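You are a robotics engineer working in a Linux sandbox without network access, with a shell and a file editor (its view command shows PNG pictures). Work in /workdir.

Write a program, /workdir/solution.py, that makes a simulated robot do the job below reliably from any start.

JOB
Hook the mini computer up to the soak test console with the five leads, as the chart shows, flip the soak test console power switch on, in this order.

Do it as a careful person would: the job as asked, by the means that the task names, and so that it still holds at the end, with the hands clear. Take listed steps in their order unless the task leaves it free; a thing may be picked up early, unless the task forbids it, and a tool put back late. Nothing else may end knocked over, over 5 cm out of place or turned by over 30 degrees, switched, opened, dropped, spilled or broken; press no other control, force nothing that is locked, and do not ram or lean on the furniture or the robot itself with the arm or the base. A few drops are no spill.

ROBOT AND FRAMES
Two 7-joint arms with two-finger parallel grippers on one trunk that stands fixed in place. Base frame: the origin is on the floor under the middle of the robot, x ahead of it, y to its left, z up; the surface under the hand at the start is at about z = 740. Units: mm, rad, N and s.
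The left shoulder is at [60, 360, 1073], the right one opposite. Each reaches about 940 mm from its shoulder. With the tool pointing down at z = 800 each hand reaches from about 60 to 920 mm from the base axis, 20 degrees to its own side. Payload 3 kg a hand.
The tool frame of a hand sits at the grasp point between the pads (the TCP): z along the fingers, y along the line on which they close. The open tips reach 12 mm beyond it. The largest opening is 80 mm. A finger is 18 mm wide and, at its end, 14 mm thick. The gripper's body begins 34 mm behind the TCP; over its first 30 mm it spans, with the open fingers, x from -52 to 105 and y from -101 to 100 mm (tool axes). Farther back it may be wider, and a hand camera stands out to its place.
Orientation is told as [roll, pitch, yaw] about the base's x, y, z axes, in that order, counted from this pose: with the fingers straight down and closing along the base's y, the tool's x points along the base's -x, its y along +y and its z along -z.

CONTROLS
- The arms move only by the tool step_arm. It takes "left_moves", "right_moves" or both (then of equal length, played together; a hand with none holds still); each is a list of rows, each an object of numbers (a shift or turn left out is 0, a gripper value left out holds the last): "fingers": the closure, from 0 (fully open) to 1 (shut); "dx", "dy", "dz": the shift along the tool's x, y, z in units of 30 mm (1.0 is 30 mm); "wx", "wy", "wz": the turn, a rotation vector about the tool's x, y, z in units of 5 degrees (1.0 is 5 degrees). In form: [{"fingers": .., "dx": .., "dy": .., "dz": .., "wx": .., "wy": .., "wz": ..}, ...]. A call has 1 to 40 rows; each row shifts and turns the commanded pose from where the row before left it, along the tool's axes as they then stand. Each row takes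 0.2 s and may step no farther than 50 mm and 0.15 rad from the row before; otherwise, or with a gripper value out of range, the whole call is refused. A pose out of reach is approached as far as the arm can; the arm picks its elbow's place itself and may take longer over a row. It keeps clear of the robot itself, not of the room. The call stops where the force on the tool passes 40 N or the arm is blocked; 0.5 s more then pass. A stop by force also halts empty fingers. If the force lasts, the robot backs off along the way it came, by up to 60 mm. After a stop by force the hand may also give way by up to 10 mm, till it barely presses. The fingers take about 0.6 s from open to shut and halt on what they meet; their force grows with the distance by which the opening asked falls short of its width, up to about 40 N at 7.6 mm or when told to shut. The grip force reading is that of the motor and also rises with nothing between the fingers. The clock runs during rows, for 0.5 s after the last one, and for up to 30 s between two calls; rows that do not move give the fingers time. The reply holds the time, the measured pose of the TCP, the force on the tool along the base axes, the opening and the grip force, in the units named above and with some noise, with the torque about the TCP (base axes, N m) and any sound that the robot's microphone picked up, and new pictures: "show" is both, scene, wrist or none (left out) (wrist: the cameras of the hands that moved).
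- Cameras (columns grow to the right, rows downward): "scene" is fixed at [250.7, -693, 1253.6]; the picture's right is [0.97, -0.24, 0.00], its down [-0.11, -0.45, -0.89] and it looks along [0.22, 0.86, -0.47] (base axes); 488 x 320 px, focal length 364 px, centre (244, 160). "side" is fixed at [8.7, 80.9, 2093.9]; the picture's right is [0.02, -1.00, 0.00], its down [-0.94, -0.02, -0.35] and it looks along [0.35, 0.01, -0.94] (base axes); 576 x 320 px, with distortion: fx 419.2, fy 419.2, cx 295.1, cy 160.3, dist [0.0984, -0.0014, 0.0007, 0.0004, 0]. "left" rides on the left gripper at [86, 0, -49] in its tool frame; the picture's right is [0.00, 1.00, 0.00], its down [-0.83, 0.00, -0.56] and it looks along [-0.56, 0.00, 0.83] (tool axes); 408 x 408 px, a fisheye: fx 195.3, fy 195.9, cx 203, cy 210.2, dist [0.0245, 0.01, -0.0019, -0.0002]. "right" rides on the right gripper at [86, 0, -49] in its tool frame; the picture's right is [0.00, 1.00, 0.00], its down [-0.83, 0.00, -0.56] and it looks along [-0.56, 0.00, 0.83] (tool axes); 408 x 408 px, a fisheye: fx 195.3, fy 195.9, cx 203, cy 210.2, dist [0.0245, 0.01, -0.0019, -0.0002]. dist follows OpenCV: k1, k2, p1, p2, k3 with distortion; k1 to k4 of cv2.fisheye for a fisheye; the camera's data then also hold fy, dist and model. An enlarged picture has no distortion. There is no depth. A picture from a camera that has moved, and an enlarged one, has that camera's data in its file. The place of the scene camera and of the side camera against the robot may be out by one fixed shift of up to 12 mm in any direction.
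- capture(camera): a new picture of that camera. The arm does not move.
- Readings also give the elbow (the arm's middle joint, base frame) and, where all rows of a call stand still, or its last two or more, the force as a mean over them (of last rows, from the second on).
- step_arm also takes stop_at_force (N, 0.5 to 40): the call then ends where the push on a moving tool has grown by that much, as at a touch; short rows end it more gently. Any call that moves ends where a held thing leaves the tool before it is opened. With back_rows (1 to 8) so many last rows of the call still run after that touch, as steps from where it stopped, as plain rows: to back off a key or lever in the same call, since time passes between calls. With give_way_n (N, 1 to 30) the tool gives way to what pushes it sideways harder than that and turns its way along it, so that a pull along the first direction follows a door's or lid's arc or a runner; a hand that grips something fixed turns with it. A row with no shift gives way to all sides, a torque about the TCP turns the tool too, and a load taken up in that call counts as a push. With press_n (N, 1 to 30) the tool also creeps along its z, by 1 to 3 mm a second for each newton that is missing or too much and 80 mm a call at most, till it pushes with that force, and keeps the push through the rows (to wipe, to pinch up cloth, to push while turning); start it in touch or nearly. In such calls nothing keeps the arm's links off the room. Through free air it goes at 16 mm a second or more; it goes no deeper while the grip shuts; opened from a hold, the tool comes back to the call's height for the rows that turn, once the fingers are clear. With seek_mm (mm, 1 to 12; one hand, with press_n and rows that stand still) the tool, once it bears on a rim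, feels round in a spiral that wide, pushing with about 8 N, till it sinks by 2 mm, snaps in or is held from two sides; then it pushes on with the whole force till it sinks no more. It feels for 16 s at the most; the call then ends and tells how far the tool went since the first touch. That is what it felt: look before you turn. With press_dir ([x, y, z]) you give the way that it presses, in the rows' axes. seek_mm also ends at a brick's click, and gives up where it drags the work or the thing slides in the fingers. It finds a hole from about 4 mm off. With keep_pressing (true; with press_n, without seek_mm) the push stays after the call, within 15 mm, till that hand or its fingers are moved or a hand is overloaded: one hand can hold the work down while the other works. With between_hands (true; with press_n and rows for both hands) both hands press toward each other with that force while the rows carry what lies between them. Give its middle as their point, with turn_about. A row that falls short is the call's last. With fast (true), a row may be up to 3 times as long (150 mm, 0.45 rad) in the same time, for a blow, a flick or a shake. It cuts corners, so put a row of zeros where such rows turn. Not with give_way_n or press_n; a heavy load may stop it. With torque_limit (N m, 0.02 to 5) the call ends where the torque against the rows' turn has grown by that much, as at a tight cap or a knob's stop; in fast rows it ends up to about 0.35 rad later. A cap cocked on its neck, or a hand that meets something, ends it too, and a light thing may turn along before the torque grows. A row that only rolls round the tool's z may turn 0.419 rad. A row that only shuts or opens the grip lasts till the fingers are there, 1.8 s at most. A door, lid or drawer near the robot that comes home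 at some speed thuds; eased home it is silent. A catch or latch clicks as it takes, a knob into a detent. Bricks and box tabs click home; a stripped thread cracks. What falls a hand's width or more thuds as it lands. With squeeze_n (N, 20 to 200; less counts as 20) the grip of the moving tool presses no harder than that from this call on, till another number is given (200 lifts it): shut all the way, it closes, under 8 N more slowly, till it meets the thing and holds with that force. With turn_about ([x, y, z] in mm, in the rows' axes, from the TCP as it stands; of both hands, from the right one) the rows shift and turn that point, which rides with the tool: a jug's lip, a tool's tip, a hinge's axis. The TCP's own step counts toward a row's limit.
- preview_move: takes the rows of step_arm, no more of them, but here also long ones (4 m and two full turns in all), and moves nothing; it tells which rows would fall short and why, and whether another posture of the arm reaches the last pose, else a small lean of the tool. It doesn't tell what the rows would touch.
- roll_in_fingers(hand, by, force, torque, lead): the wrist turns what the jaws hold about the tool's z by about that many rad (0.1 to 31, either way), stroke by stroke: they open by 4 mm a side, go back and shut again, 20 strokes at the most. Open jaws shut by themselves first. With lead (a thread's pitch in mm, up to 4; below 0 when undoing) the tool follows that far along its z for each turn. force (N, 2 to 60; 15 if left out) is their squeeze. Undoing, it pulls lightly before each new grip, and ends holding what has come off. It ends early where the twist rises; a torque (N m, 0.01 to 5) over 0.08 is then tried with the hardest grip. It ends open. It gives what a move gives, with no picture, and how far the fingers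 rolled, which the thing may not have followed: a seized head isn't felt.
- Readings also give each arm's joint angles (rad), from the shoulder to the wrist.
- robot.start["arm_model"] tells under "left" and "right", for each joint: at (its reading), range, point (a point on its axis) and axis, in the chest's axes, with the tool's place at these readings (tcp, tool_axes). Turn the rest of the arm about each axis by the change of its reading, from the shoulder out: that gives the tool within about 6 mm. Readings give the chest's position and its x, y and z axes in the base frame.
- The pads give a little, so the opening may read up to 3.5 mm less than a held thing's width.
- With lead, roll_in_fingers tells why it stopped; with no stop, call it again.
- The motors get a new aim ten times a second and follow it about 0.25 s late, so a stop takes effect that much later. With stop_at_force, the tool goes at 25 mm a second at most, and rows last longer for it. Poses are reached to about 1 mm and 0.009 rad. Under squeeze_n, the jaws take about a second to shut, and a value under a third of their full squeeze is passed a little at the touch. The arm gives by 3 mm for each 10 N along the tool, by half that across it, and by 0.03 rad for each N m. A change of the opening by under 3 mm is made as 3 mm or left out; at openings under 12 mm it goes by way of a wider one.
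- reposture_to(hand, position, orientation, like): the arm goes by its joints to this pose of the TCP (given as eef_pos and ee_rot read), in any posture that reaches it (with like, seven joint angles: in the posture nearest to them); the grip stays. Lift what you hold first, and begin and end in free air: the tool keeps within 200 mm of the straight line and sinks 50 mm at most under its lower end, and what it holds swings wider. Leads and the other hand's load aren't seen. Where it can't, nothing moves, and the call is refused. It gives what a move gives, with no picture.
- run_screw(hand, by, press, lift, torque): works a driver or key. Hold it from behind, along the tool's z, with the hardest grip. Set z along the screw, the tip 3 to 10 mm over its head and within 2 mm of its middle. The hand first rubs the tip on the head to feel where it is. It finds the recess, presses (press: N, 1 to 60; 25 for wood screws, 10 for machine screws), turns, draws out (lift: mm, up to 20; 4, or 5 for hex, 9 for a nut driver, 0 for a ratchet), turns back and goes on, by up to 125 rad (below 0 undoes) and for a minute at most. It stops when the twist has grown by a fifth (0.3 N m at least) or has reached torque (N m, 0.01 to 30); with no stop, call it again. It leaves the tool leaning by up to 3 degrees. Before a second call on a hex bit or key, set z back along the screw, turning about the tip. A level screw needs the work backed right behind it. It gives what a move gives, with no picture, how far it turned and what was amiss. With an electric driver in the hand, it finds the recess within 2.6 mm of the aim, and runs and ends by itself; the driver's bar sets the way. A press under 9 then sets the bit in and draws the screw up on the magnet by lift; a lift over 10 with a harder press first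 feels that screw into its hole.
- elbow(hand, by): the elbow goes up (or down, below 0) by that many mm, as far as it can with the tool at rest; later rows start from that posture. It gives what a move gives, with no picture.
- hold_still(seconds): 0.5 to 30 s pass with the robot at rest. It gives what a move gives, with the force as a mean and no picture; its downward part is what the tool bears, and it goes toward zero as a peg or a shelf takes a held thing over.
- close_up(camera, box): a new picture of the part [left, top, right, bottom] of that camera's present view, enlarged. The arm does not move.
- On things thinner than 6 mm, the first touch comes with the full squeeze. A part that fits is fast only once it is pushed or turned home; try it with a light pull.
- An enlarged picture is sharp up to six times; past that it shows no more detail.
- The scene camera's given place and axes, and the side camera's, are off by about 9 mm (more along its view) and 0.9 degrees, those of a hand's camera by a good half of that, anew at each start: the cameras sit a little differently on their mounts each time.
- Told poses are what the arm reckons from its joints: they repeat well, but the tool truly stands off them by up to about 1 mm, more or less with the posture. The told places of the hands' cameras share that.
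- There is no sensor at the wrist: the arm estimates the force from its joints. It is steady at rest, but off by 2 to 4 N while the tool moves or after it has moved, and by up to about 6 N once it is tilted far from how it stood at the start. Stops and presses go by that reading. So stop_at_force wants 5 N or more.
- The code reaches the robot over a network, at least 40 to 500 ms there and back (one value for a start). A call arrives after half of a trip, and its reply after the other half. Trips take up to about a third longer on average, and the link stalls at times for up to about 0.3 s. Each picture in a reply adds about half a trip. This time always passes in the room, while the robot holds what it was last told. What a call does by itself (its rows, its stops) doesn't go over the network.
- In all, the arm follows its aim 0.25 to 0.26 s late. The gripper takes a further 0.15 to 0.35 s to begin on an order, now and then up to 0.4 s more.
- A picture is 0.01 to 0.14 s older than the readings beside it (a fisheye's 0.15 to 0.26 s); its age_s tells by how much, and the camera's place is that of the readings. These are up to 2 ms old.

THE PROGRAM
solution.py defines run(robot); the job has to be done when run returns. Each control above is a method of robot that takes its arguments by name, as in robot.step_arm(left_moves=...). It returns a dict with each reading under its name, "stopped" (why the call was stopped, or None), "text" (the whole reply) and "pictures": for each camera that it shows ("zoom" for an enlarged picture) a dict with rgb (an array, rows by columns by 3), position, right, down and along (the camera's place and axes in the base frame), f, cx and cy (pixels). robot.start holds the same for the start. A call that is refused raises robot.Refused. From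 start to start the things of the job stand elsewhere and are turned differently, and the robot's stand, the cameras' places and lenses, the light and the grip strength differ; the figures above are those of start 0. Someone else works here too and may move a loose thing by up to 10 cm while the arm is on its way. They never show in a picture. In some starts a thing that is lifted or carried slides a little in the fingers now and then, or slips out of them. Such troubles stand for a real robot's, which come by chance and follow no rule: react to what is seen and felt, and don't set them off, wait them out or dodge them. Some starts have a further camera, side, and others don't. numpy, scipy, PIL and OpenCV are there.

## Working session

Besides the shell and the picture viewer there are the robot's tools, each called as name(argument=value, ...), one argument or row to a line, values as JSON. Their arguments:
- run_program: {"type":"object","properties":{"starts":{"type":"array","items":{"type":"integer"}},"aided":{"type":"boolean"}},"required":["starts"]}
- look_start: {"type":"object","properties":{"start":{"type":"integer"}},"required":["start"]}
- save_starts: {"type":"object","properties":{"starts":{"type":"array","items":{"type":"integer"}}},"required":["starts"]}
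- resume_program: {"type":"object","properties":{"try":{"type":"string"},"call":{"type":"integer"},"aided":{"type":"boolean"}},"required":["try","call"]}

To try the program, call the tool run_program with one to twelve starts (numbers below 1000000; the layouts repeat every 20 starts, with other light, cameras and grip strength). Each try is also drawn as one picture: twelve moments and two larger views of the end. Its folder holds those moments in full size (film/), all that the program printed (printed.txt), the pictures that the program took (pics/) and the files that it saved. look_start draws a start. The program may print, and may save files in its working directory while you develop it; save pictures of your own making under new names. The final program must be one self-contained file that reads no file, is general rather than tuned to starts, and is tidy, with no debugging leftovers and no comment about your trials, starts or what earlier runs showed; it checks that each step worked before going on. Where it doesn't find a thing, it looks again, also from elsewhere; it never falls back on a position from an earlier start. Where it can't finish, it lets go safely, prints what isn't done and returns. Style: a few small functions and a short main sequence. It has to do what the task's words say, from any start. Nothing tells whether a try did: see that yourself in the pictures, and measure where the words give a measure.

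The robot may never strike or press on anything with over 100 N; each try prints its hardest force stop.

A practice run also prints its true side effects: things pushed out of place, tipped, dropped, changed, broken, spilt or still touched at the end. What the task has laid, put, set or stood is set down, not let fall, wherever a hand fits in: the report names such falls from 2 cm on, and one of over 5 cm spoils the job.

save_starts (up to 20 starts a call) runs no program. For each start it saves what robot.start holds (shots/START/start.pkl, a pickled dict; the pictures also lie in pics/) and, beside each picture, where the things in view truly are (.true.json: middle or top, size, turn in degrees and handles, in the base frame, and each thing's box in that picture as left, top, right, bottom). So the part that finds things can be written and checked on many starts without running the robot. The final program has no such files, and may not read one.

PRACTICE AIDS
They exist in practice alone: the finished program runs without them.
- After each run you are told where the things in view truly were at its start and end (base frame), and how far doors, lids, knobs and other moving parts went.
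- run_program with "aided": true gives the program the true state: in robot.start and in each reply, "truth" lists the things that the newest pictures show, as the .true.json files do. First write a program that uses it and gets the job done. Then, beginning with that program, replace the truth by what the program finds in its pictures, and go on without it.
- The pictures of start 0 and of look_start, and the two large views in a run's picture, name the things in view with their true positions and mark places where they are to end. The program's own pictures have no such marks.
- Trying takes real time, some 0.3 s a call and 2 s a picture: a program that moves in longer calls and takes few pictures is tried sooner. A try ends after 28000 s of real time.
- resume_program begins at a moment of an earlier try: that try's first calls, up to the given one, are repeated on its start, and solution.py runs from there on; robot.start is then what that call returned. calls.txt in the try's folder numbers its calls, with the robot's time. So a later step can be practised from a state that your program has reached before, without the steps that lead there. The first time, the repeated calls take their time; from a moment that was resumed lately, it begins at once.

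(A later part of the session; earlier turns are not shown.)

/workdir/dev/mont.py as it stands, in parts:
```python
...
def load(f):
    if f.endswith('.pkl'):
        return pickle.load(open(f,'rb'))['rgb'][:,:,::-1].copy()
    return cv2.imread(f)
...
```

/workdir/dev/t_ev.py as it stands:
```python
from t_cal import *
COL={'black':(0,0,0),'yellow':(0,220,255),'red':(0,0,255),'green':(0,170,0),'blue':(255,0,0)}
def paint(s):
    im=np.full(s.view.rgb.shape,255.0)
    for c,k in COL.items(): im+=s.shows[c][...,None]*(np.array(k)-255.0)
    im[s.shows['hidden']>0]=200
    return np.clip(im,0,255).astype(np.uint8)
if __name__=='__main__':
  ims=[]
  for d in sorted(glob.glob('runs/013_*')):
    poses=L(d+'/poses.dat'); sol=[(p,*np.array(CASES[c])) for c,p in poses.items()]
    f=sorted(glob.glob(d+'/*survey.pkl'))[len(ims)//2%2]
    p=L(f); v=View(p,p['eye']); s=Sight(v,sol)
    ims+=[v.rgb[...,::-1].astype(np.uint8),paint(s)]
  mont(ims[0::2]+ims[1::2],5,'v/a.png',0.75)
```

```bash
cd /workdir; cat src/3_see.py src/4_leads.py
```

```text
# ---------------------------------------------------------------- seeing

class View:
    """A picture, and where points fall in it."""

    def __init__(self, picture, eye):
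        self.picture = picture
        told = np.array([picture['right'], picture['down'], picture['along']]).T
        self.position = picture['position'] + told @ eye[:3]
        self.axes = told @ Rotation.from_rotvec(eye[3:]).as_matrix()
        self.rgb = np.asarray(picture['rgb'], np.float32)
        self.shade = np.log(cv2.GaussianBlur(self.rgb.mean(2), (0, 0), 0.8) + 8)

    def pixels(self, points):
        lens = self.picture
        x, y, z = np.moveaxis((points - self.position) @ self.axes, -1, 0)
        scale = 1 / np.maximum(z, 1)
        if lens.get('model') == 'fisheye':
            radius = np.hypot(x, y) + 1e-9
            angle = np.arctan2(radius, z)
            scale = angle * np.polyval([*lens['dist'][::-1], 1], angle ** 2) / radius
        return np.stack([lens['f'] * x * scale + lens['cx'], lens.get('fy', lens['f']) * y * scale + lens['cy']], -1)

    def sample(self, image, points):
        """Values of an image of this view at a table of points; NaN outside it."""
        pixels = self.pixels(points).astype(np.float32)
        return cv2.remap(image, pixels, None, cv2.INTER_LINEAR, borderValue=(np.nan,) * 3)

    def contrast(self, points, image=None, most=0.5):
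        """How much darker the first half of the points is than the second, pair by pair, for each row."""
        inner, outer = np.split(self.sample(self.shade if image is None else image, points), 2, axis=1)
        return np.nan_to_num(np.tanh((outer - inner) / most)).mean(1)

    def unhidden(self, points):
        """Whether points lie within the lens's circle and clear of the camera's own fingers."""
        rays = (points - self.position) @ self.axes
        return (rays[..., 1] < 0.27 * rays[..., 2]) & (rays[..., 2] > 0.47 * np.linalg.norm(rays, axis=-1))


def search(score, start, spans, counts, rounds=4):
    """The best of a grid round the start, made finer round by round; and its score."""
    best, spans, counts = np.array(start, float), np.array(spans, float), np.array(counts)
    for _ in range(rounds):
        grid = best + lattice(*[np.linspace(-s, s, n) for s, n in zip(spans, counts)])
        scores = score(grid)
        best = grid[np.argmax(scores)]
        spans, counts = 2.4 * spans / np.maximum(counts - 1, 1), np.minimum(counts, 7)
    return best, scores.max()


def plan_of(view, height, low, high, scale=1.0):
    """The level plane at a height as seen in a view, rows along x: its colours (NaN where unseen) and points."""
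    xs, ys = (np.arange(a, b, 1 / scale) for a, b in zip(low, high))
    points = lattice(xs, ys, [height]).reshape(len(xs), len(ys), 3)
    rgb = view.sample(view.rgb, points)
    rgb[~view.unhidden(points)] = np.nan
    return rgb, points


def find_patch(evidence, points, length, width, rim, headings):
    """Pose and score of the rectangle that best holds the evidence inside and lacks it in a rim round it."""
    pitch = points[1, 0, 0] - points[0, 0, 0]
    reach = np.ceil((np.hypot(length, width) / 2 + 1.5 * rim) / pitch)
    x, y = np.mgrid[-reach:reach + 1, -reach:reach + 1] * pitch
    found = []
    for heading in headings:
        cos, sin = np.cos(heading), np.sin(heading)
        beyond = np.maximum(abs(cos * x + sin * y) - length / 2, abs(cos * y - sin * x) - width / 2)
        inside, around = beyond < 0, (beyond >= 0) & (beyond < rim)
        scores = cv2.filter2D(np.nan_to_num(evidence).astype(np.float32), -1,
                              inside / inside.sum() - around / around.sum(), borderType=cv2.BORDER_CONSTANT)
        best = np.unravel_index(np.argmax(scores), scores.shape)
        found.append((np.r_[points[best], heading], scores[best]))
    return max(found, key=lambda item: item[1])


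def outline(length, width, offsets, disc=False):
    """Points just inside a rectangle's or disc's edge, followed by their partners just outside."""
    if disc:
        angles = np.arange(16) * np.pi / 8
        normals = np.c_[np.cos(angles), np.sin(angles)]
        edge = normals * length / 2
    else:
        share = 0.8 * np.linspace(-1, 1, 6)
        edge = np.vstack([lattice([-1, 1], share), lattice([-1, 1], share)[:, ::-1]])
        normals = edge * (abs(edge) == 1)
        edge = edge * [length / 2, width / 2]
    return np.vstack([edge + side * offset * normals for side in (-1, 1) for offset in offsets])


def pairs(*parts):
    """Several such sets of partners as one."""
    return np.vstack([np.split(part, 2)[side] for side in (0, 1) for part in parts])


def spot_computer(view):
    """Rough pose of the computer's first socket, from its black top with the yellow sticker."""
    low, high = np.array(CASES['computer'], float)
    rgb, points = plan_of(view, SOCKET_HEIGHT + high[2], (350, -100), (950, 700), 0.5)
    blue = rgb[..., 2] / np.nanpercentile(rgb[..., 2], 70)
    dark = np.clip(2 - 4 * blue, 0, 1) + (rgb[..., 2] < 0.75 * rgb[..., 1])
    top, _ = find_patch(np.minimum(dark, 1), points, *(high - low)[:2], 12, np.radians(np.arange(-30, 31, 3)))
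    edge = np.insert(outline(*(high - low)[:2], (3, 6, 10)), 2, 0, axis=1)
    top, score = search(lambda tops: view.contrast(place(tops, edge)), top, (24, 24, 0, 0.1), (13, 13, 1, 9), 3)
    return shifted(top, *-(low + high)[:2] / 2, -high[2]), score


def redness(rgb):
    return np.clip(3 * (rgb[..., 0] - rgb[..., 1:].max(-1)) / (rgb[..., 0] + 30), 0, 1)


def spot_console(view):
    """Rough pose of the console's first socket, from the red rocker in its dark frame."""
    rgb, points = plan_of(view, SOCKET_HEIGHT + SWITCH[2], (400, -400), (800, 150))
    rocker, score = find_patch(redness(rgb), points, 24, 15, 5, [0])
    return shifted(rocker, *-SWITCH), score


def pad_edges(opening, offsets):
    """Partner points inside and outside the dark finger pads' edges, in the tool frame."""
    near, far = opening / 2, opening / 2 + 9.45
    edges = [(lattice([9], [far], np.linspace(-4, 9, 8)), [0, 1, 0]),
             (lattice([8], np.linspace(near + 1, far - 2, 6), [10]), [0, 0, 1.3]),
             (lattice([-9], np.linspace(near + 1, far - 3, 4), [-6]), [-2, 0, 0])]
    return np.vstack([(edge + side * offset * np.array(normal)) * [1, finger, 1] for side in (-1, 1)
                      for offset in offsets for edge, normal in edges for finger in (-1, 1)])


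def fit_eye(view, stance, opening):
    """How far the camera sits off its told place, from where it sees the pads; and the score."""
    def score(shifts, offsets):
        pads = stance[:3] + pad_edges(opening, offsets) @ tool_axes(stance).T
        return view.contrast(pads - (shifts @ view.axes.T)[:, None], most=1.0)

    rough, _ = search(lambda shifts: score(shifts, (0.7, 1.5)), (0, 0, 0), (14, 16, 16), (21, 25, 17), 2)
    return search(lambda shifts: score(shifts, (0.2, 0.4)), rough, (1.5, 1.5, 3), (11, 11, 13))


def socket_edges(sockets, offsets):
    """Partner points inside and outside sockets, from the panel's first socket."""
    return pairs(*[np.insert(outline(s.width, s.height, offsets, s.round) - [s.along, 0], 0, 0, axis=1)
                   for s in sockets])


def fit_panel(view, pose, sockets, reach):
    """Pose of a panel's first socket, from the sockets seen within reach (mm) of where they were; and the score."""
    middle = [0, np.mean([s.along for s in sockets]), 0]

    def score(poses, offsets):
        return view.contrast(place(poses, socket_edges(sockets, offsets) + middle))

    count = int(reach) // 2 * 2 + 1
    rough, _ = search(lambda poses: score(poses, (1.8,)), shifted(pose, *np.negative(middle)),
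                      (reach / 2, reach, 0, reach / 400), (count // 2 + 1, count, 1, 9), 2)
    best, quality = search(lambda poses: score(poses, (0.4, 0.9)), rough, (3.5, 1, 3, 0.012), (15, 5, 13, 5))
    return shifted(best, *middle), quality


class Sight:
    """The leads in a view: how much of each one's colour the pixels show."""

    def __init__(self, view, solids):
        self.view = view
        size = len(view.rgb)
        hidden = np.zeros((size, size), np.uint8)
        hidden[max(int(view.picture['cy'] + 0.27 * view.picture['f']), 0):] = 1
        for pose, low, high in solids:
            points = place(pose, brick(low - 3, high + 3))
            points = points[(points - view.position) @ view.axes[:, 2] > 30]
            if len(points):
                cv2.fillConvexPoly(hidden, cv2.convexHull(view.pixels(points).astype(np.int32)), 1)
        white = np.percentile(view.rgb[hidden == hidden.min()], 70, axis=0)
        rgb = np.where(hidden[..., None], white, view.rgb)
        table = np.where(rgb.max(2, keepdims=True) < 0.4 * white.max(), white, rgb)[::4, ::4].astype(np.uint8)
        table = cv2.resize(cv2.medianBlur(table, 31), (size, size))
        ratio = cv2.GaussianBlur(rgb, (0, 0), 0.6) / (table + 1.0)
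        tint = ratio - ratio.mean(2, keepdims=True)
        hues = np.array([hue - np.mean(hue) for hue in HUES.values()])
        strength = np.linalg.norm(hues, axis=1)
        along = tint @ hues.T / strength
        shares = np.clip(along / strength / 0.7 - 0.1, 0, 1) * (along >= along.max(2, keepdims=True))
        pale = np.clip(2 - 5 * np.linalg.norm(tint, axis=2) / (ratio.mean(2) + 0.15), 0, 1)
        dark = np.clip(2 - 2.8 * ratio.max(2), 0, 1) * pale
        broad = np.ones((int(36 * view.picture['f'] / (view.position[2] - TABLE)),) * 2)
        shows = dict(zip(HUES, np.moveaxis(shares, 2, 0)), hidden=hidden,
                     black=cv2.morphologyEx(dark, cv2.MORPH_TOPHAT, broad))
        self.shows = {name: image.astype(np.float32) for name, image in shows.items()}

    def at(self, colour, points):
        """How much of a colour is seen at a table of points."""
        return np.nan_to_num(self.view.sample(self.shows[colour], points), nan=colour == 'hidden')

    def rays(self, colour, poses, start, turns):
        """For each pose and turn, how much of a colour lies on a short ray from a point ahead of the pose."""
        rays = np.c_[np.cos(turns), np.sin(turns), 0 * turns][:, None] * np.arange(4, 21, 4)[:, None] + [start, 0, -2]
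        return self.at(colour, place(poses, rays.reshape(-1, 3))).reshape(-1, len(turns), 5).mean(2)

    def match(self, colour, middles):
        """How well a plug's body, with its middle at each pose, fills its outline and has a cable behind it."""
        plug, fan = PLUGS[colour], np.linspace(-0.45, 0.45, 7)
        edge = outline(plug.body, plug.width, (0.6, 1.6, 3))
        rise = plug.height * (0.25 if plug.round else 0.45)
        seen = np.min([self.at(colour, place(middles, np.insert(edge, 2, z, axis=1))) for z in (-rise, rise)], axis=0)
        rear, front, right, left = np.subtract(*np.split(seen, 2, axis=1)).reshape(-1, 3, 4, 6).mean((1, 3)).T
        behind = self.rays(colour, middles, -plug.body / 2 - 3, np.pi + fan).max(1)
        ahead = self.rays(colour, middles, plug.body / 2 + 3, fan).max(1)
        return 0.5 * np.minimum(left, right) + 0.1 * (left + right + rear + behind - ahead) + 0.2 * front

    def plugs(self, colour, area):
        """Poses and scores of what looks like a plug of this colour in an area (pose, low, high), the best first."""
        plug, (pose, low, high) = PLUGS[colour], area
        spots = place(pose, lattice(np.arange(low[0], high[0], 3), np.arange(low[1], high[1], 3), [0]))
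        spots[:, 2] = TABLE + plug.height / 2
        fill = self.at(colour, spots[:, None] + lattice([-4, 0, 4], [-4, 0, 4], [0])).mean(1)
        middles = lattice(np.argsort(-fill)[:250], np.arange(24) * np.pi / 12)
        middles = np.c_[spots[middles[:, 0].astype(int)], middles[:, 1]]
        scores, found = self.match(colour, middles), []
        while len(found) < 3 and len(scores):
            middle, score = search(lambda poses: self.match(colour, poses), middles[np.argmax(scores)],
                                   (3, 3, 0, 0.25), (7, 7, 1, 7), 3)
            middle[3] = (middle[3] + np.pi) % (2 * np.pi) - np.pi
            found.append((shifted(middle, plug.body / 2), score))
            elsewhere = np.linalg.norm((middles - middle)[:, :2], axis=1) > 25
            middles, scores = middles[elsewhere], scores[elsewhere]
        return sorted(found, key=lambda item: -item[1])

    def cable(self, colour, plug):
        """Points along the cable behind a plug, as far as it can be followed."""
        poses, fan = [shifted(plug, -PLUGS[colour].body - 6)], np.linspace(-0.6, 0.6, 13)
        while len(poses) < 25:
            scores = self.rays(colour, poses[-1][None], 0, np.pi + fan)[0] - 0.1 * abs(fan)
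            if scores.max() < 0.12:
                break
            poses.append(shifted(poses[-1] + [0, 0, 0, fan[np.argmax(scores)]], -8))
        return np.array(poses)[:, :3]

    def clutter(self, colour, poses, ground):
        """For each pose of a plug, the share of some ground (x and y from it) that other leads cover or that is unseen."""
        points = place(poses, np.insert(ground, 2, 2 - PLUGS[colour].height / 2, axis=1))
        return np.max([self.at(other, points) for other in self.shows if other != colour], axis=0).mean(1)
```

```bash
cd /workdir; cat src/5_bench.py src/6_plan.py
```

```text
# ---------------------------------------------------------------- the bench

class Bench:
    """The two arms, and what is known of the things on the table."""

    def __init__(self, robot):
        left, right = self.arms = Arm(robot, 'left'), Arm(robot, 'right')
        left.other, right.other = right, left
        self.arm = left       # the one at work
        self.shunned = None   # the one that has just failed
        self.setbacks = 0
        self.cases = {'computer': spot_computer(View(left.lens, left.eye))[0],
                      'console': spot_console(View(right.lens, right.eye))[0]}
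        self.seated = set()   # (colour, case)
        self.sight = None     # the latest survey
        self.edge = {}        # for each case, how far before it the table is known to reach
        self.loose = {}       # the poses of the plugs that it shows, by colour

    def socket(self, colour, case):
        """Pose of the socket that the chart gives to a lead."""
        return shifted(self.cases[case], left=-SOCKETS[case][CHART[colour][case]].along)

    def waiting(self, case):
        """The leads still to be plugged into a case, in their order."""
        return [colour for colour in ORDER[case] if (colour, case) not in self.seated]

    def boxes(self):
        return [(pose, *np.array(CASES[case])) for case, pose in self.cases.items()]

    def solids(self):
        """The cases and the plugs in them."""
        return self.boxes() + [(self.socket(*plug), np.array([-42, -9, -6]), np.array([0, 9, 4]))
                               for plug in self.seated]

    def neighbours(self, colour):
        """The other loose plugs."""
        return [(pose, *extent(other)) for other, pose in self.loose.items() if other != colour]

    def obstacles(self):
        """What a swinging arm keeps off: also the table with the leads, and the chart behind the cases."""
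        return self.solids() + [(np.zeros(4), np.full(3, -2000), np.array([2000, 2000, TABLE + 25])),
                                (self.cases['console'], np.array([200, -600, 0]), np.array([500, 700, 330]))]

    def room(self, stances, opening):
        """How far a hand keeps from the cases and the plugs in them on its way through stances."""
        way = [stances[0]] + route(stances, 15, 0.15)
        return clearance(np.vstack([hand_points(stance, opening) for stance in way]), self.solids())

    def fits(self, colour, poses, grip):
        """For each pose of a plug, whether a hand can take it there with a grip."""
        hand = place(poses, hand_points(holding(colour, np.zeros(4), grip), PLUGS[colour].width + 7))
        return (clearance(hand, self.solids()) > 3) & (clearance(hand, self.neighbours(colour)) > 0.5)

    def enlist(self, *stances):
        """Park one arm and send the other, the one that has more room for all these stances, to the first."""
        offers = []
        for arm in sorted(self.arms, key=lambda arm: arm is not self.arm):
            goals, slack = arm.postures(*stances)
            if len(goals):
                offers.append((min(slack.max(), 0.3) + 0.1 * (arm is self.arm) - (arm is self.shunned), arm, goals))
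                log('  offer', arm.side, slack.max())  # dev
                if offers[-1][0] > 0.3:
                    break
        if not offers:
            raise NoWay('neither arm reaches there')
        _, self.arm, goals = max(offers, key=lambda offer: offer[0])
        self.arm.other.park(self.obstacles())
        self.arm.swing(self.obstacles(), stances[0], goals)
        return self.arm


def extent(colour):
    """Lowest and highest corner of a plug, from its pose."""
    plug = PLUGS[colour]
    return np.array([[-plug.body, -plug.width / 2, -plug.height / 2], [plug.tip / 2, plug.width / 2, plug.height / 2]])


def calibrate(bench, arm, case):
    """Find how the hand's camera truly sits, from its view of the pads against the bare table."""
    for beyond in (145, 190, 240):
        end = CASES[case][SIDE[case] > 0][1]
        stance = np.r_[place(bench.cases[case], [-10, end + SIDE[case] * beyond, 50]), 0, -0.35]
        arm.swing(bench.obstacles(), stance, arm.postures(stance)[0])
        opening = arm.grip(36)
        view = arm.look(stance[:3] + lattice([-9, 9], [-36, 36], [-6, 12]) @ tool_axes(stance).T, 'pads')
        shift, score = fit_eye(view, arm.measured(), opening)
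        log('EYE', arm.side, shift, score)  # dev
        if score > 0.3:
            arm.eye[:3] = shift
            return arm.park(bench.obstacles())
    raise Trouble(f'the {arm.side} camera does not see its fingers')


def overlook(bench, case, left=0):
    """Bring a hand, open, to where it sees a case's panel and the table before it."""
    stance = np.r_[place(bench.cases[case], [-115, left - 100 + 40 * SIDE[case], 200]), 0, -0.2]
    arm = bench.arm if np.linalg.norm((bench.arm.stance - stance) * [1, 1, 1, 500, 500]) < 25 else bench.enlist(stance)
    if arm.read('grip_width') < 70:
        arm.grip(80)
    return arm


def find_panel(bench, case):
    """Bring the pose of a case up to date by its free sockets, and tell the view of them."""
    taken = [CHART[colour][case] for colour, where in bench.seated if where == case]
    free = [socket for name, socket in SOCKETS[case].items() if name not in taken]
    for reach in (12, 45, 60) if taken else (45, 60, 60):
        view = overlook(bench, case).look(place(bench.cases[case], lattice([-45, 0], [45, -240], [0])), 'panel')
        pose, score = fit_panel(view, bench.cases[case], free, reach)
        log('PANEL', case, pose, 'moved', local(bench.cases[case], pose[:3]), score, bench.arm.side)  # dev
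        if len(free) < 3:
            return view
        if score > 0.25:
            bench.cases[case] = pose
            return view
        if reach > 12:
            arm = bench.enlist(np.r_[place(bench.cases[case], [reach - 45, -100, 320]), 0, 0])
            spot = spot_computer if case == 'computer' else spot_console
            bench.cases[case] = spot(arm.look(None, 'whole'))[0]
    raise Trouble(f'the sockets of the {case} are not found')


def check_seated(bench, case, view):
    """Strike off the plugs that a view of the panel does not show in their sockets."""
    sight = Sight(view, [])
    for colour in [colour for colour, where in bench.seated if where == case]:
        top = lattice([-24, -18, -12], [-3, 0, 3], [PLUGS[colour].height / 2])
        seen = max(sight.at(colour, place(shifted(bench.socket(colour, case), ahead), top)[None]).mean()
                   for ahead in (-6, 0, 6))
        log('  seated', colour, float(seen))  # dev
        if seen < 0.3:
            bench.seated.remove((colour, case))


def survey(bench, case):
    """Look at a case and find the loose plugs that belong to it, from other places too if one is missing."""
    check_seated(bench, case, find_panel(bench, case))
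    bench.loose, pose, side = {}, bench.cases[case], SIDE[case]
    for left in (0, 130 * side, -160 * side):
        missing = [colour for colour in bench.waiting(case) if colour not in bench.loose]
        if not missing:
            break
        middle = left - 100 + 40 * side
        area = pose, (-265, middle - 250), (50, middle + 250)
        view = overlook(bench, case, left).look(place(pose, lattice([-250, 0], [middle - 230, middle + 230], [-40])), 'survey')
        sight = Sight(view, bench.boxes())
        bench.sight = bench.sight if left else sight
        for colour in missing:
            found = sight.plugs(colour, area)
            log('  seen', colour, *[np.r_[local(pose, plug[:3])[:2], plug[3], score] for plug, score in found], truly(view, colour, found[0][0]))  # dev
            plugs = [plug for plug, score in found if score > max(0.6 * found[0][1], 0.25 if left else 0.38)]
            if not left and case == 'computer':
                plugs = [plug for plug in plugs if np.sin(plug[3]) > -0.5 or local(pose, plug[:3])[1] > -200]
            if plugs:
                bench.loose[colour] = plugs[0] if case == 'console' else max(plugs, key=lambda plug: plug[1])
    bench.edge.setdefault(case, max([150] + [-local(pose, plug[:3])[0] for plug in bench.loose.values()]))


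def truly(view, colour, pose):  # dev
    found = [shifted(np.r_[t['centre'], np.radians(t['yaw'] + 90)], t['size'][2] / 2 - PLUGS[colour].tip) for t in view.truth or [] if t['name'].startswith(colour) and 'plug' in t['name']]  # dev
    return min([np.r_[local(pose, t[:3]), (t[3] - pose[3] + np.pi) % (2 * np.pi) - np.pi] for t in found], key=np.linalg.norm, default=None)  # dev


# ---------------------------------------------------------------- planning

def covered(bench, colour, poses, back, reach=18):
    """For each pose of a plug, how much other leads cover the ground where the fingers come down to take it."""
    edge = PLUGS[colour].width / 2 + np.arange(2, reach, 2)
    return bench.sight.clutter(colour, poses, lattice(np.arange(-9, 10, 3) - back, np.r_[-edge, edge]))


def grips(bench, colour):
    """The light grips that a plug can be taken with where it lies, the best first."""
    pose = bench.loose[colour][None]
    return sorted((grip for grip in LIGHT if bench.fits(colour, pose, grip)[0]),
                  key=lambda grip: abs(grip.tilt) + abs(grip.back - 17) / 30 + 2 * covered(bench, colour, pose, grip.back, 7)[0])


def stroke(bench, case, colour):
    """How far out a plug has to come for the hand to fit between it and the cases."""
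    plug, out = bench.loose[colour], place(bench.cases[case] * [0, 0, 0, 1], [-1, 0, 0])
    for length in range(30, 150, 5):
        if bench.room([holding(colour, plug + np.r_[out, 0] * (length - 5), LIGHT[0])], 30) > 3:
            break
    return length


def lane(bench, case, colour):
    """The ground that raking a plug out sweeps."""
    points = local(bench.cases[case], place(bench.loose[colour], [[PLUGS[colour].tip, 0, 0], [-60, 0, 0]]))
    return (bench.cases[case], points.min(0) - [stroke(bench, case, colour) + 40, 8, 50],
            points.max(0) + [0, 8, 50])


def corridor(bench, case, colour):
    """The ground that a lead's cable comes to lie on when it is plugged in."""
    socket = bench.socket(colour, case)
    out = min(local(socket, bench.loose.get(colour, socket)[:3])[0], -120)
    return socket, np.array([out - 15, -30 - 10 * SIDE[case], -99]), np.array([0, 30 - 10 * SIDE[case], 0])


def inside(colour, poses, zones):
    """For each pose of a plug, whether it reaches into one of the zones."""
    return np.zeros(len(poses), bool) | (clearance(place(poses, brick(*extent(colour))), zones) < 0)


def spots(bench, case, colour):
    """Poses to draw a plug to, the best first: out of the way, on bare table, and with no slack in its cable."""
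    pose, plug, now = bench.cases[case], PLUGS[colour], bench.loose[colour]
    cable = bench.sight.cable(colour, now)
    anchor = cable[-1] - [0, SIDE[case] * 8 * (25 - len(cable)), 0]
    points = place(pose, lattice(np.arange(-min(bench.edge[case], 210), -50, 5), np.arange(-380, 170, 8), [0]))
    points[:, 2] = now[2]
    poses = np.c_[points, np.arctan2(*(points - anchor)[:, 1::-1].T)]
    earlier = bench.waiting(case)[:bench.waiting(case).index(colour)]
    stuck = [other for other in bench.loose if other != colour and not grips(bench, other)]
    zones = [corridor(bench, case, other) for other in earlier] + [lane(bench, case, other) for other in stuck]
    swept = np.concatenate([np.linspace(anchor, now[:3] + share * (points - now[:3]), 14, axis=1)[:, 3:-3]
                            for share in (0.3, 0.6, 1)], axis=1)
    slack = np.linalg.norm(now[:3] - anchor) - np.linalg.norm(points - anchor, axis=1)
    cost = (np.linalg.norm(points - now[:3], axis=1) + 3 * np.maximum(slack, 0) + 3 * np.maximum(300 - points[:, 0], 0)
            + 2000 * (covered(bench, colour, poses, FIRM.back) + bench.sight.clutter(colour, poses, brick(*extent(colour))[:, :2]))
            + 1500 * inside(colour, poses, zones) + 200 * (clearance(swept, bench.neighbours(colour)) < 5)
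            + 400 * (clearance(place(poses, brick(*extent(colour))), bench.neighbours(colour)) < 22))
    if case == 'console':
        needed = np.linalg.norm(place(poses, [-45, 0, 0]) - place(bench.socket(colour, 'computer'), [-42, 0, 0]), axis=1)
        cost += 100 * np.maximum(needed - 380, 0)
    order = np.argsort(cost)[:700]
    for shift in (0, 6):
        order = order[bench.fits(colour, poses[order] + [shift, 0, 0, 0], LIGHT[0] if earlier else FIRM)]
    log('  spot costs', cost[order][:60:12])  # dev
    return poses[order]


def carry(bench, case, start, goal):
    """Stances that lead a held plug from one stance to another, far enough out to turn the hand."""
    pose = bench.cases[case]
    for out in range(100, 200, 15):
        way = [start] + [stance + np.r_[place(pose * [0, 0, 0, 1], [min(-out - local(pose, stance[:3])[0], 0), 0, 0]), 0, 0]
                         for stance in (start, goal)] + [goal]
        if bench.room(way, 20) > min(bench.room([start], 20), bench.room([goal], 20), 9) - 1:
            break
    return [b for a, b in zip(way, way[1:]) if np.linalg.norm(b - a) > 0.01]


def rakes(bench, case, colour):
    """Ways to rake a plug out, the best first: where the fingers come down, how far they go, and whether to the table."""
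    pose, plug, found = bench.cases[case], PLUGS[colour], []
    body = local(pose, place(bench.loose[colour], brick(*extent(colour))))
    cable = local(pose, bench.sight.cable(colour, bench.loose[colour]))
    lead = np.vstack([body, cable + [2, 0, 0]])
    middle = local(pose, place(bench.loose[colour], [-plug.body / 2 - 3, 0, 0]))
    for behind, spot in [(0, middle)] + [(6 + 8 * count, spot) for count, spot in enumerate(cable) if count > 1]:
        across = lead[abs(lead[:, 1] - spot[1]) < 16]
        edge = across[abs(across[:, 0] - spot[0]) < 35, 0].max() + 5
        point = place(pose, [edge, spot[1], -41 if behind else -37.5])
        covered = bench.sight.clutter(colour, np.r_[point[:2], TABLE + plug.height / 2, pose[3]][None],
                                      lattice([0, 3, 6], np.arange(-14, 15, 4)))[0]
        length = stroke(bench, case, colour) + 5 + 0.5 * max(behind - 25, 0)
        for awkward, turn, tilt in (0, 0, 0.1), (3, 0, 0.25), (8, 0, 0.42), (25, np.pi, -0.5), (35, np.pi, -0.75):
            stance = poking(point, pose[3] + turn, tilt)
            room = bench.room([shifted(stance, -back * np.cos(turn)) for back in (3, 40)], 0)
            if room > 1 and clearance(hand_points(stance, 0), bench.neighbours(colour)) > 1:
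                cost = behind + awkward + 200 * covered * bool(behind) + 6 * max(6 - room, 0)
                found.append((cost, stance, length * np.cos(turn), bool(behind)))
    return [option[1:] for option in sorted(found, key=lambda option: option[0])]


def choices(bench, case, tried):
    """Steps that bring the work on, each with its lead, the most urgent first."""
    pose, first = bench.cases[case], bench.waiting(case)[0]
    outermost = sorted(bench.loose, key=lambda colour: local(pose, bench.loose[colour][:3])[0])
    free = [colour for colour in outermost if grips(bench, colour)]

    def clearing(zone, owner):
        return [(move, colour) for colour in free if colour != owner and tried[move, colour] < 4
                and inside(colour, bench.loose[colour][None], [zone])]

    for colour in outermost:
        if colour not in free and (colour == first or tried[rake, colour] < 4):
            yield from clearing(lane(bench, case, colour), colour)
            yield rake, colour
    if first in free:
        yield from clearing(corridor(bench, case, first), first)
        log('  covered', first, covered(bench, first, bench.loose[first][None], FIRM.back))  # dev
        if covered(bench, first, bench.loose[first][None], FIRM.back) > 0.03 and tried[stage, first] <= tried[plug_in, first]:
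            yield stage, first
        if tried[plug_in, first] <= 2 * tried[move, first] + 1:
            yield plug_in, first
        yield from ((step, first) for step in (move, plug_in, rake))
```

```bash
cd /workdir; cat dev/sm.py dev/lg.sh dev/t_show.py dev/build.sh; python dev/sm.py 025_start13 | head -80
```

```text
# sm.py runprefix : one line of steps per try + anomalies
import sys,glob,re,numpy as np
def nums(s): return [float(x) for x in re.findall(r'-?\d+\.?\d*(?:e-?\d+)?',s)]
for d in sorted(glob.glob(f'/workdir/runs/{sys.argv[1]}*')):
    out=[];pic=0;notes=[]
    for l in open(d+'/log.txt'):
        l=re.sub(' +',' ',l).replace('np.float64','').strip(); w=l.split()
        if not w: continue
        if w[0]=='pic': pic=w[1]
        elif w[0]=='STEP': out.append(('|' if w[3]=='console' and not any('|' in o for o in out) else '')+w[1][0].upper()+w[2][:3])
        elif w[0]=='TROUBLE': out.append('!'); notes.append(f'{pic}:{l[8:110]}')
        elif w[0]=='REFUSED': notes.append(f'{pic}:refused')
        elif w[0]=='SEEK': out.append('~'); notes.append(f'{pic}:seek {nums(l)[:3]}')
        elif w[0]=='END': out.append('END '+w[1])
        elif w[0]=='EYE' and nums(l)[-1]<0.5: notes.append(l)
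        elif w[0]=='PANEL' and (nums(l)[-1]<0.4 or int(pic)>5 and max(map(abs,nums(l)[4:7]))>16): notes.append(f'{pic}:panel {nums(l)[4:]}')
        elif w[0]=='seated' and nums(l)[0]<0.6: notes.append(f'{pic}:{l}')
        elif w[0]=='hover':
            n=nums(l)
            if n[4]<0.5 or len(n)>8 and (abs(n[5])>4 or abs(n[6])>4 or abs(n[8])>0.12): notes.append(f'{pic}:{l}')
        elif w[0]=='seen':
            n=nums(l)
            if n[3]<0.45 or len(n)>15 and (np.hypot(*n[12:14])>10 or abs(n[15])>0.3): notes.append(f'{pic}:seen {w[1]} {n[:4]} {n[12:14]}')
        elif w[0]=='socket':
            n=nums(l)
            if n[3]<0.5 or len(n)>6 and (abs(n[4])>4 or abs(n[6])>2): notes.append(f'{pic}:{l}')
        elif w[0]=='SWITCH': out.append('sw%d'%nums(l)[4])
        if w[0] in 'lr' and ('pop' in l or 'thud' in l): notes.append(f'{pic}:'+l[l.index('[\'heard'):])
    print(d.split('/')[-1],' '.join(out))
    for n in notes[:int(sys.argv[2]) if len(sys.argv)>2 else 12]: print('    ',n[:130])
R=${1:-$(ls -d /workdir/runs/* | tail -1)}; grep -v '^    [lr] \|^  way\|^  swing\|^  offer\|^  seen\|^  seated\|^  spot' $R/log.txt | sed 's/  */ /g; s/\[ /[/g; s/ \]/]/g; s/np.float64//g' | awk '/^ pic/{p=$2; next} {print p":"$0}' | cut -c1-${2:-200}
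from t_plug import *
# t_show.py rundir cols scale n n n ...  (n+ = evidence)
d=sorted(glob.glob(f'runs/{sys.argv[1]}*'))[0]; ims=[];lab=[]
for n in sys.argv[4:]:
    f=glob.glob(f"{d}/{int(n.strip('+')):03d}_*.pkl")[0]; p=L(f); v=View(p,p['eye'])
    ims.append(paint(Sight(v,[])) if '+' in n else v.rgb[...,::-1].astype(np.uint8)); lab.append(f.split('/')[-1][:-4])
mont(ims,int(sys.argv[2]),'v/a.png',float(sys.argv[3]),lab)
#!/bin/bash
# build.sh [main file]: dev build -> solution.py
cd /workdir; cat src/[1-8]_*.py ${1:-src/9_main.py} > solution.py; python -m pyflakes solution.py 2>/dev/null; python -c "import ast;ast.parse(open('/workdir/solution.py').read())"
025_start13 Mgre Mred ! Mred ! Ryel Sgre Pgre ~ ! Sgre Pgre ~ ! Sgre Pgre ~ ! Sgre Pgre ~ ! Sgre Mgre Pgre ~ ! END 566.6
     9:the hand came down on something
     12:the left arm was stopped: stopped (left hand): the held thing left the tool; the commanded pose is now
     22:seek [8.41, -4.26, 0.2]
     22:the green plug did not go into the computer
     29:seek [4.3, 0.96, -0.57]
     29:the green plug did not go into the computer
     36:seek [3.63, -2.03, -1.48]
     36:the green plug did not go into the computer
     43:seek [3.33, 3.22, -0.79]
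     43:the green plug did not go into the computer
     53:seek [3.24, -3.57, -3.5]
     53:the green plug did not go into the computer
```

```bash
cd /workdir; grep -n "pic 22" runs/025_start13/log.txt; awk '/pic 21 /,/pic 23 /' runs/025_start13/log.txt | sed 's/  */ /g; s/\[ /[/g; s/ q \[[^]]*\]//' | cut -c1-420; python dev/t_show.py 025_start13 3 1.0 22 29 36 43 53 19
```

```text
254:  pic 22 held_green
 pic 21 hover_green
 hover green [2.22 -4.33 0. ] -0.02 0.81627166 truly [-2.36 0.96 -0.5 -0. ]
 r step 169.4 [298.8 270. 816.8] [-0. -0.17 1.51] F [0.8 -0.4 2.3] w 17.8 
 r repo 170.5 [302.4 271.9 771.8] [0. -0.17 1.49] F [0.6 -0.3 2.4] w 17.8 
 r step 172.5 [302.3 271.7 754.4] [0. -0.17 1.49] F [2.1 -0.5 3.4] w 17.8 
 r step 173.6 [302.4 271.7 754.5] [0. -0.17 1.49] F [2. -0.3 3.9] w 9.5 
 held green Grip(back=19.5, height=np.float64(1.5), tilt=0.17) -1.5
 r repo 174.5 [302.6 272.3 792. ] [0. -0.17 1.48] F [2.1 2. 0.9] w 9.5 
 r repo 175.9 [330.2 199.8 791.9] [0. -0.17 1.02] F [1.3 -0.1 1.1] w 9.5 
 r repo 177.2 [358.2 127.6 791.9] [0. -0.17 0.54] F [0.8 1.1 1. ] w 9.5 
 r repo 178.4 [386. 55.3 791.6] [0. -0.17 0.07] F [1.5 0.2 0.5] w 9.5 
 r repo 179.3 [420.2 58.8 791.3] [0. -0.17 0.07] F [0.8 0.5 0.1] w 9.5 
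 r hold 180.4 [420.3 58.6 791.6] [0. -0.17 0.07] F [0.6 0.8 0. ] w 9.5 
 pic 22 held_green
 socket [7.72 0.2 -0.42] 0.6773733 in hand [-3.17 0.02 1. -0. ]
 r step 182.4 [448.9 60.6 791.5] [0. -0.17 0.07] F [-0.1 0.4 1.3] w 9.5 
 r step 188.2 [470.3 62.4 790.8] [-0.01 -0.17 0.06] F [0.9 -0.8 0.5] w 9.7 stopped in row 26 (right hand): the force on the tool changed by as much as was asked; the commanded pose now 
 pushed 20 [3.76 0.2 -1. ] [0.9 -0.8 0.5] []
 r step 189.0 [469.4 62.2 791.2] [0. -0.17 0.07] F [3.4 -0.1 -1.7] w 9.7 
 r step 200.6 [477. 58.6 792. ] [-0.09 -0.19 0.07] F [-2. -0.4 1.7] w 9.7 stopped in row 3 (right hand): it sank and bears again, or is held from two sides; the commanded pose is now t 
 SEEK [8.41 -4.26 0.2 ] time: 200.6
left_eef_pos: [370.1, 659.7, 1105.0]
left_ee_rot: [-0.003, 0.0, 0.766]
left_contact_force: [1.1, -0.5, -1.7]
left_mean force: [0.63, -0.95, -1.19]
left_torque: [0.08, 0.02, -0.14]
left_grip_width: 0.0
left_finger_force: 31.2
left_joint angles: [0.0, -0.497, -0.682, 2.367, -0.326, 1.192, 
 r step 204.1 [477.6 59.3 791.7] [-0.1 -0.19 0.07] F [-3.9 0.3 1.4] w 9.7 stopped in row 15 (right hand): the force on the tool changed by as much as was asked; the commanded pose now 
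 pushed 36 [10.82 -3.41 -0.1 ] [-3.9 0.3 1.4] []
 r step 206.7 [428.4 55.9 792.1] [-0.08 -0.19 0.07] F [0.9 -0.3 0.5] w 9.7 
TROUBLE the green plug did not go into the computer
 r step 209.4 [427.8 53.3 755.7] [-0.08 -0.19 0.07] F [0.8 0. 2.2] w 9.7 stopped in row 10 (right hand): the force on the tool changed by as much as was asked; the commanded pose now 
 r step 210.6 [427.6 53.3 756. ] [-0.08 -0.19 0.07] F [-0.5 -0.6 3.2] w 17.6 
 r step 212.0 [427.8 59.2 828.9] [-0.08 -0.19 0.07] F [1.8 0.6 -0.7] w 17.6 
 offer right 0.78
 offer left 0.43
 swing right [370. -660. 1105. -0.77 0. ] 1
 way attempt 3 dist 2.35 slack 0.66 room 32.04
 r repo 213.4 [491.2 -53.5 915.2] [-0.07 -0.16 0.1 ] F [0.2 1.3 1. ] w 17.6 
 r repo 214.7 [509.6 -177.8 985.1] [-0.07 -0.15 0.15] F [1. 0.1 0. ] w 17.6 
 r repo 217.1 [515.1 -452.4 1044.7] [-0.06 -0.07 -0.32] F [1.3 0.9 0.9] w 17.6 
 r repo 218.8 [370.2 -659.3 1104.8] [0. -0. -0.77] F [1.5 1.6 -0.2] w 17.6 
 swing left [361.64 190.79 982.45 0. -0.2 ] 8
 way attempt 0 dist 1.0 slack 0.34 room 138.31
 l repo 220.5 [361.5 190.6 982.5] [0. 0.2 0. ] F [1.1 -0.4 -0.8] w 0.0 
 l step 222.1 [361.2 190.7 982.3] [0. 0.2 0. ] F [0.9 -0.3 -0.9] w 79.9 
 l hold 223.1 [361.2 190.7 982.3] [0. 0.2 0. ] F [0.9 -0.4 -1. ] w 79.9 
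 pic 23 panel
```

View /workdir/v/a.png

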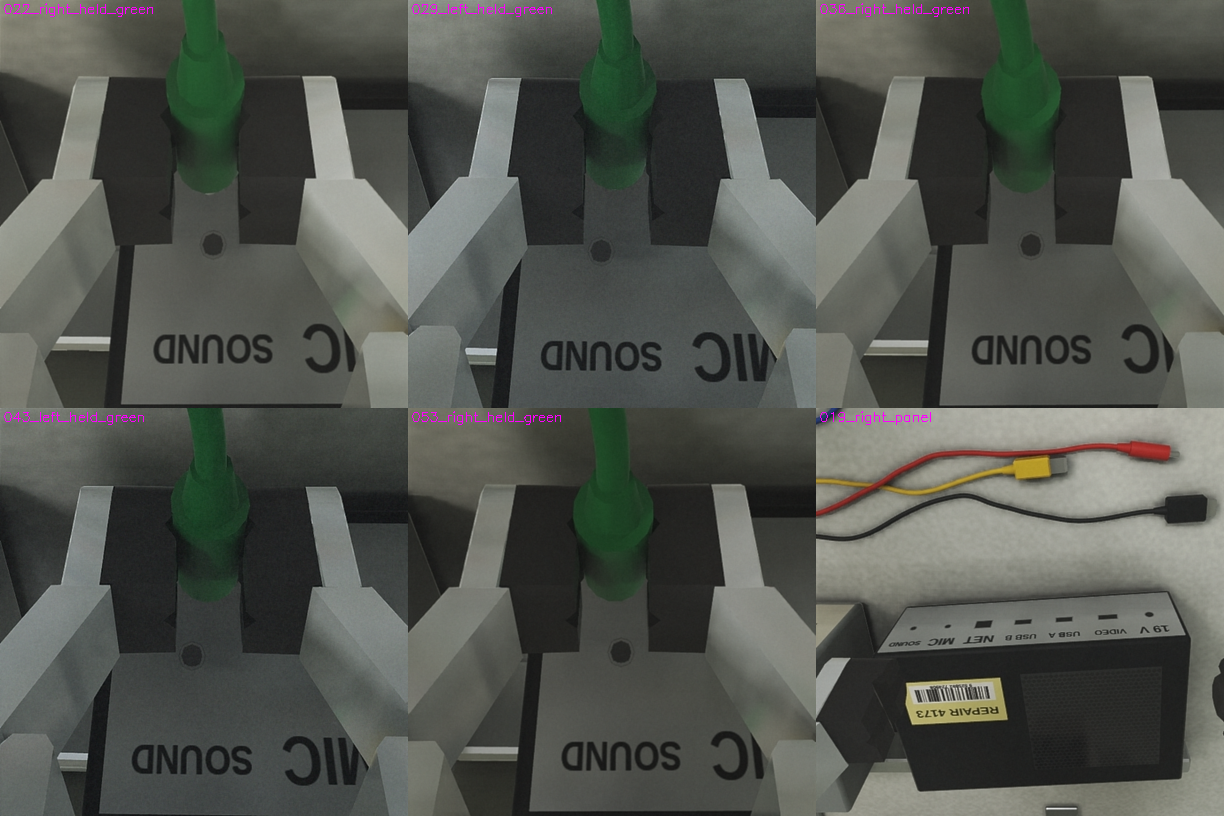

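```bash
cd /workdir; cat dev/t_plug.py | head -40; cat dev/t_lay.py; grep PANEL runs/025_start13/log.txt | head -5;  grep PANEL runs/025_start18/log.txt | head -5; grep PANEL runs/025_start4/log.txt | head -3;  grep PANEL runs/024_start8/log.txt | head -3
```

```text
from t_ev import *
def tplugs(truth,c):
    out=[]
    for t in truth:
        if t['name'].startswith(c) and 'plug' in t['name'] and t['centre'][2]<775:
            h=(np.radians(t['yaw'])+1.5*np.pi)%(2*np.pi)-np.pi
            out.append(shifted(np.r_[t['centre'],h],t['size'][2]/2-PLUGS[c].tip))
    return out
def wrap(a): return (a+np.pi)%(2*np.pi)-np.pi
if __name__=='__main__':
  T={c:[] for c in PLUGS}; F={c:[] for c in PLUGS}; t0=time.time()
  fs=sorted(glob.glob('runs/013*/*survey.pkl'))+sorted(glob.glob('runs/020*/*survey.pkl'))+sorted(glob.glob('runs/019*/*survey.pkl'))
  for f in fs:
    d=f.rsplit('/',1)[0]
    if '013' in d: poses=L(d+'/poses.dat')
    else: poses={'computer':np.array([472.,372,782,0]),'console':np.array([490.,94,782,0])}
    p=L(f); v=View(p,p['eye']); s=Sight(v,[(q,*np.array(CASES[c])) for c,q in poses.items()])
    name=min(poses,key=lambda c:abs(poses[c][1]-100-p['stance'][1]))
    for c in PLUGS:
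        tp=tplugs(p['truth'],c)
        for q,sc in s.plugs(c,(poses[name],(-255,-370),(40,170))):
            e=[np.r_[local(t,q[:3])[:2],np.degrees(wrap(q[3]-t[3]))] for t in tp]
            e=[x for x in e if np.hypot(*x[:2])<12 and abs(x[2])<30]
            if e: T[c].append(np.r_[e[0],sc]); sc<0.45 and print('low',f,c,e[0],round(sc,2))
            else:
                F[c].append(sc)
                if sc>0.42: print('false',f,c,local(poses[name],q[:3]),round(q[3],2),round(sc,2))
  print(len(fs),time.time()-t0)
  for c in PLUGS: print(c,len(T[c]),'mean',np.mean(T[c],0),'sd',np.std(T[c],0),'low',np.sort(np.array(T[c])[:,3])[:4],'false',np.sort(F[c])[-3:])
from t_cal import *
ims=[]
for s in range(20):
    st=L(f'shots/{s}/start.pkl')
    vl,vr=[View(st['pictures'][k],np.zeros(6)) for k in ('left','right')]
    c=spot_console(vr)[0]
    lo,hi=(c[0]-260,c[1]-400),(c[0]+30,c[1]+420)
    a,_=plan_of(vl,743,lo,hi,0.46); b,P=plan_of(vr,743,lo,hi,0.46)
    im=np.nan_to_num(np.where((P[...,1]>c[1]+20)[...,None],a,b))[::-1,::-1,::-1].astype(np.uint8).copy()
    r=int(len(im)-1-(260-112)*0.46); im[r,::6]=(255,0,255)
    ims.append(im)
mont(ims,4,'v/a.png',1,list(range(20)))
PANEL console [486.24 -23.11 782.94  -0.01] moved [12.24 -0.11  0.94] 0.73066986 left
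PANEL computer [474.8  262.27 781.27   0.07] moved [ 1.12 -6.21 -0.73] 0.6264779 left
PANEL computer [472.33 258.75 782.46   0.07] moved [-2.69 -3.36  1.18] 0.6092169 right
PANEL computer [475.06 262.13 781.36   0.07] moved [ 2.97  3.18 -1.1 ] 0.62914586 left
PANEL computer [472.03 258.82 782.62   0.07] moved [-3.24 -3.11  1.26] 0.6046701 right
PANEL console [525.11  80.21 781.66   0.06] moved [-21.89  -5.79  -0.34] 0.6138739 left
PANEL computer [546.65 368.3  782.94  -0.01] moved [-3.09  1.39  0.94] 0.58498204 left
PANEL computer [546.55 368.19 782.96  -0.01] moved [-0.1  -0.11  0.02] 0.5776031 left
PANEL computer [547.46 372.16 783.94   0.01] moved [0.88 3.98 0.99] 0.56435215 right
PANEL computer [547.35 372.05 783.69   0.02] moved [-0.11 -0.11 -0.26] 0.5679613 right
PANEL console [636.25 138.83 783.79  -0.05] moved [25.25 -3.17  1.79] 0.6247404 left
PANEL computer [640.51 430.28 783.43  -0.04] moved [-0.25  3.85  1.43] 0.5621785 left
PANEL computer [640.02 430.59 783.74  -0.04] moved [-0.51  0.29  0.32] 0.5553534 left
PANEL console [487.23  94.94 781.9   -0.02] moved [-15.77  -2.06  -0.1 ] 0.70531964 left
PANEL computer [475.35 371.76 781.02   0.  ] moved [ 2.95 -1.2  -0.98] 0.71966386 left
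PANEL computer [475.08 371.69 781.78   0.  ] moved [-0.27 -0.07  0.76] 0.71768415 left
```

```bash
cd /workdir; ls shots | head -30; ls shots/0 shots/0/pics; python - <<'E'
import json
t=json.load(open('/workdir/shots/0/pics/000_scene.true.json'))
for x in (t if isinstance(t,list) else t.get('things',t)): print(x)
E
```

```text
0
1
10
11
12
13
14
15
16
17
18
19
2
3
4
5
6
7
8
9
shots/0:
pics
start.pkl

shots/0/pics:
000_left.json
000_left.png
000_left.true.json
000_right.json
000_right.png
000_right.true.json
000_scene.json
000_scene.png
000_scene.true.json
000_side.json
000_side.png
000_side.true.json
{'name': 'red power lead', 'centre': [367.0, 7.0, 742.0], 'corners': [[349.0, 221.0, 746.0], [349.0, 221.0, 746.0], [386.0, -208.0, 746.0], [386.0, -208.0, 746.0]], 'top_z': 746.0, 'box': [201, 173, 251, 280]}
{'name': 'red power plug', 'centre': [347.0, 243.0, 746.0], 'size': [12.0, 12.0, 50.0], 'yaw': 5.0, 'tilt': 90, 'foot_top_z': [740.0, 752.0], 'box': [197, 165, 203, 174]}
{'name': 'red power plug', 'centre': [387.0, -230.0, 746.0], 'size': [12.0, 12.0, 50.0], 'yaw': -175.0, 'tilt': 90, 'foot_top_z': [740.0, 752.0], 'box': [249, 280, 261, 302]}
{'name': 'black video lead', 'centre': [413.0, 137.0, 742.0], 'corners': [[408.0, 352.0, 745.0], [408.0, 352.0, 745.0], [417.0, -78.0, 745.0], [417.0, -78.0, 745.0]], 'top_z': 745.0, 'box': [214, 151, 250, 235]}
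{'name': 'black video plug', 'centre': [408.0, 376.0, 745.0], 'size': [21.0, 11.0, 51.0], 'yaw': 1.0, 'tilt': 90, 'foot_top_z': [740.0, 751.0], 'box': [209, 145, 217, 152]}
{'name': 'black video plug', 'centre': [417.0, -101.0, 745.0], 'size': [21.0, 11.0, 51.0], 'yaw': -180.0, 'tilt': 90, 'foot_top_z': [740.0, 751.0], 'box': [246, 234, 259, 251]}
{'name': 'blue usb lead', 'centre': [278.0, 126.0, 742.0], 'corners': [[290.0, 340.0, 745.0], [266.0, -89.0, 745.0], [266.0, -89.0, 745.0], [290.0, 340.0, 745.0]], 'top_z': 745.0, 'box': [173, 157, 184, 249]}
{'name': 'blue usb plug', 'centre': [291.0, 363.0, 745.0], 'size': [17.0, 10.0, 49.0], 'yaw': -3.0, 'tilt': 90, 'foot_top_z': [740.0, 750.0], 'box': [174, 150, 180, 158]}
{'name': 'blue usb plug', 'centre': [264.0, -111.0, 745.0], 'size': [17.0, 10.0, 49.0], 'yaw': 177.0, 'tilt': 90, 'foot_top_z': [740.0, 750.0], 'box': [176, 249, 186, 267]}
{'name': 'yellow network lead', 'centre': [447.0, 46.0, 742.0], 'corners': [[462.0, 260.0, 746.0], [433.0, -169.0, 746.0], [433.0, -169.0, 746.0], [462.0, 260.0, 746.0]], 'top_z': 746.0, 'box': [236, 162, 269, 262]}
{'name': 'yellow network plug', 'centre': [463.0, 284.0, 746.0], 'size': [15.0, 13.0, 51.0], 'yaw': -4.0, 'tilt': 90, 'foot_top_z': [740.0, 753.0], 'box': [233, 154, 239, 163]}
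{'name': 'yellow network plug', 'centre': [430.0, -192.0, 746.0], 'size': [15.0, 13.0, 51.0], 'yaw': 174.0, 'tilt': 90, 'foot_top_z': [740.0, 753.0], 'box': [266, 261, 277, 282]}
{'name': 'green sound lead', 'centre': [319.0, 161.0, 742.0], 'corners': [[327.0, 376.0, 745.0], [327.0, 376.0, 745.0], [311.0, -54.0, 745.0], [311.0, -54.0, 745.0]], 'top_z': 745.0, 'box': [186, 151, 201, 235]}
{'name': 'green sound plug', 'centre': [328.0, 400.0, 745.0], 'size': [11.0, 11.0, 52.0], 'yaw': -2.0, 'tilt': 90, 'foot_top_z': [740.0, 751.0]}
{'name': 'green sound plug', 'centre': [310.0, -78.0, 745.0], 'size': [11.0, 11.0, 52.0], 'yaw': 178.0, 'tilt': 90, 'foot_top_z': [740.0, 751.0], 'box': [198, 234, 204, 252]}
{'name': 'soak test console power switch', 'centre': [522.0, -110.0, 839.0], 'handles': [[521.0, -110.0, 844.0]], 'moves': 'turns', 'axis': [0.04, 1.0, 0.0], 'pivot': [523.0, -110.0, 836.0], 'now': -0.0, 'shut_open': [0.0, 26.0], 'box': [295, 196, 312, 206]}
```

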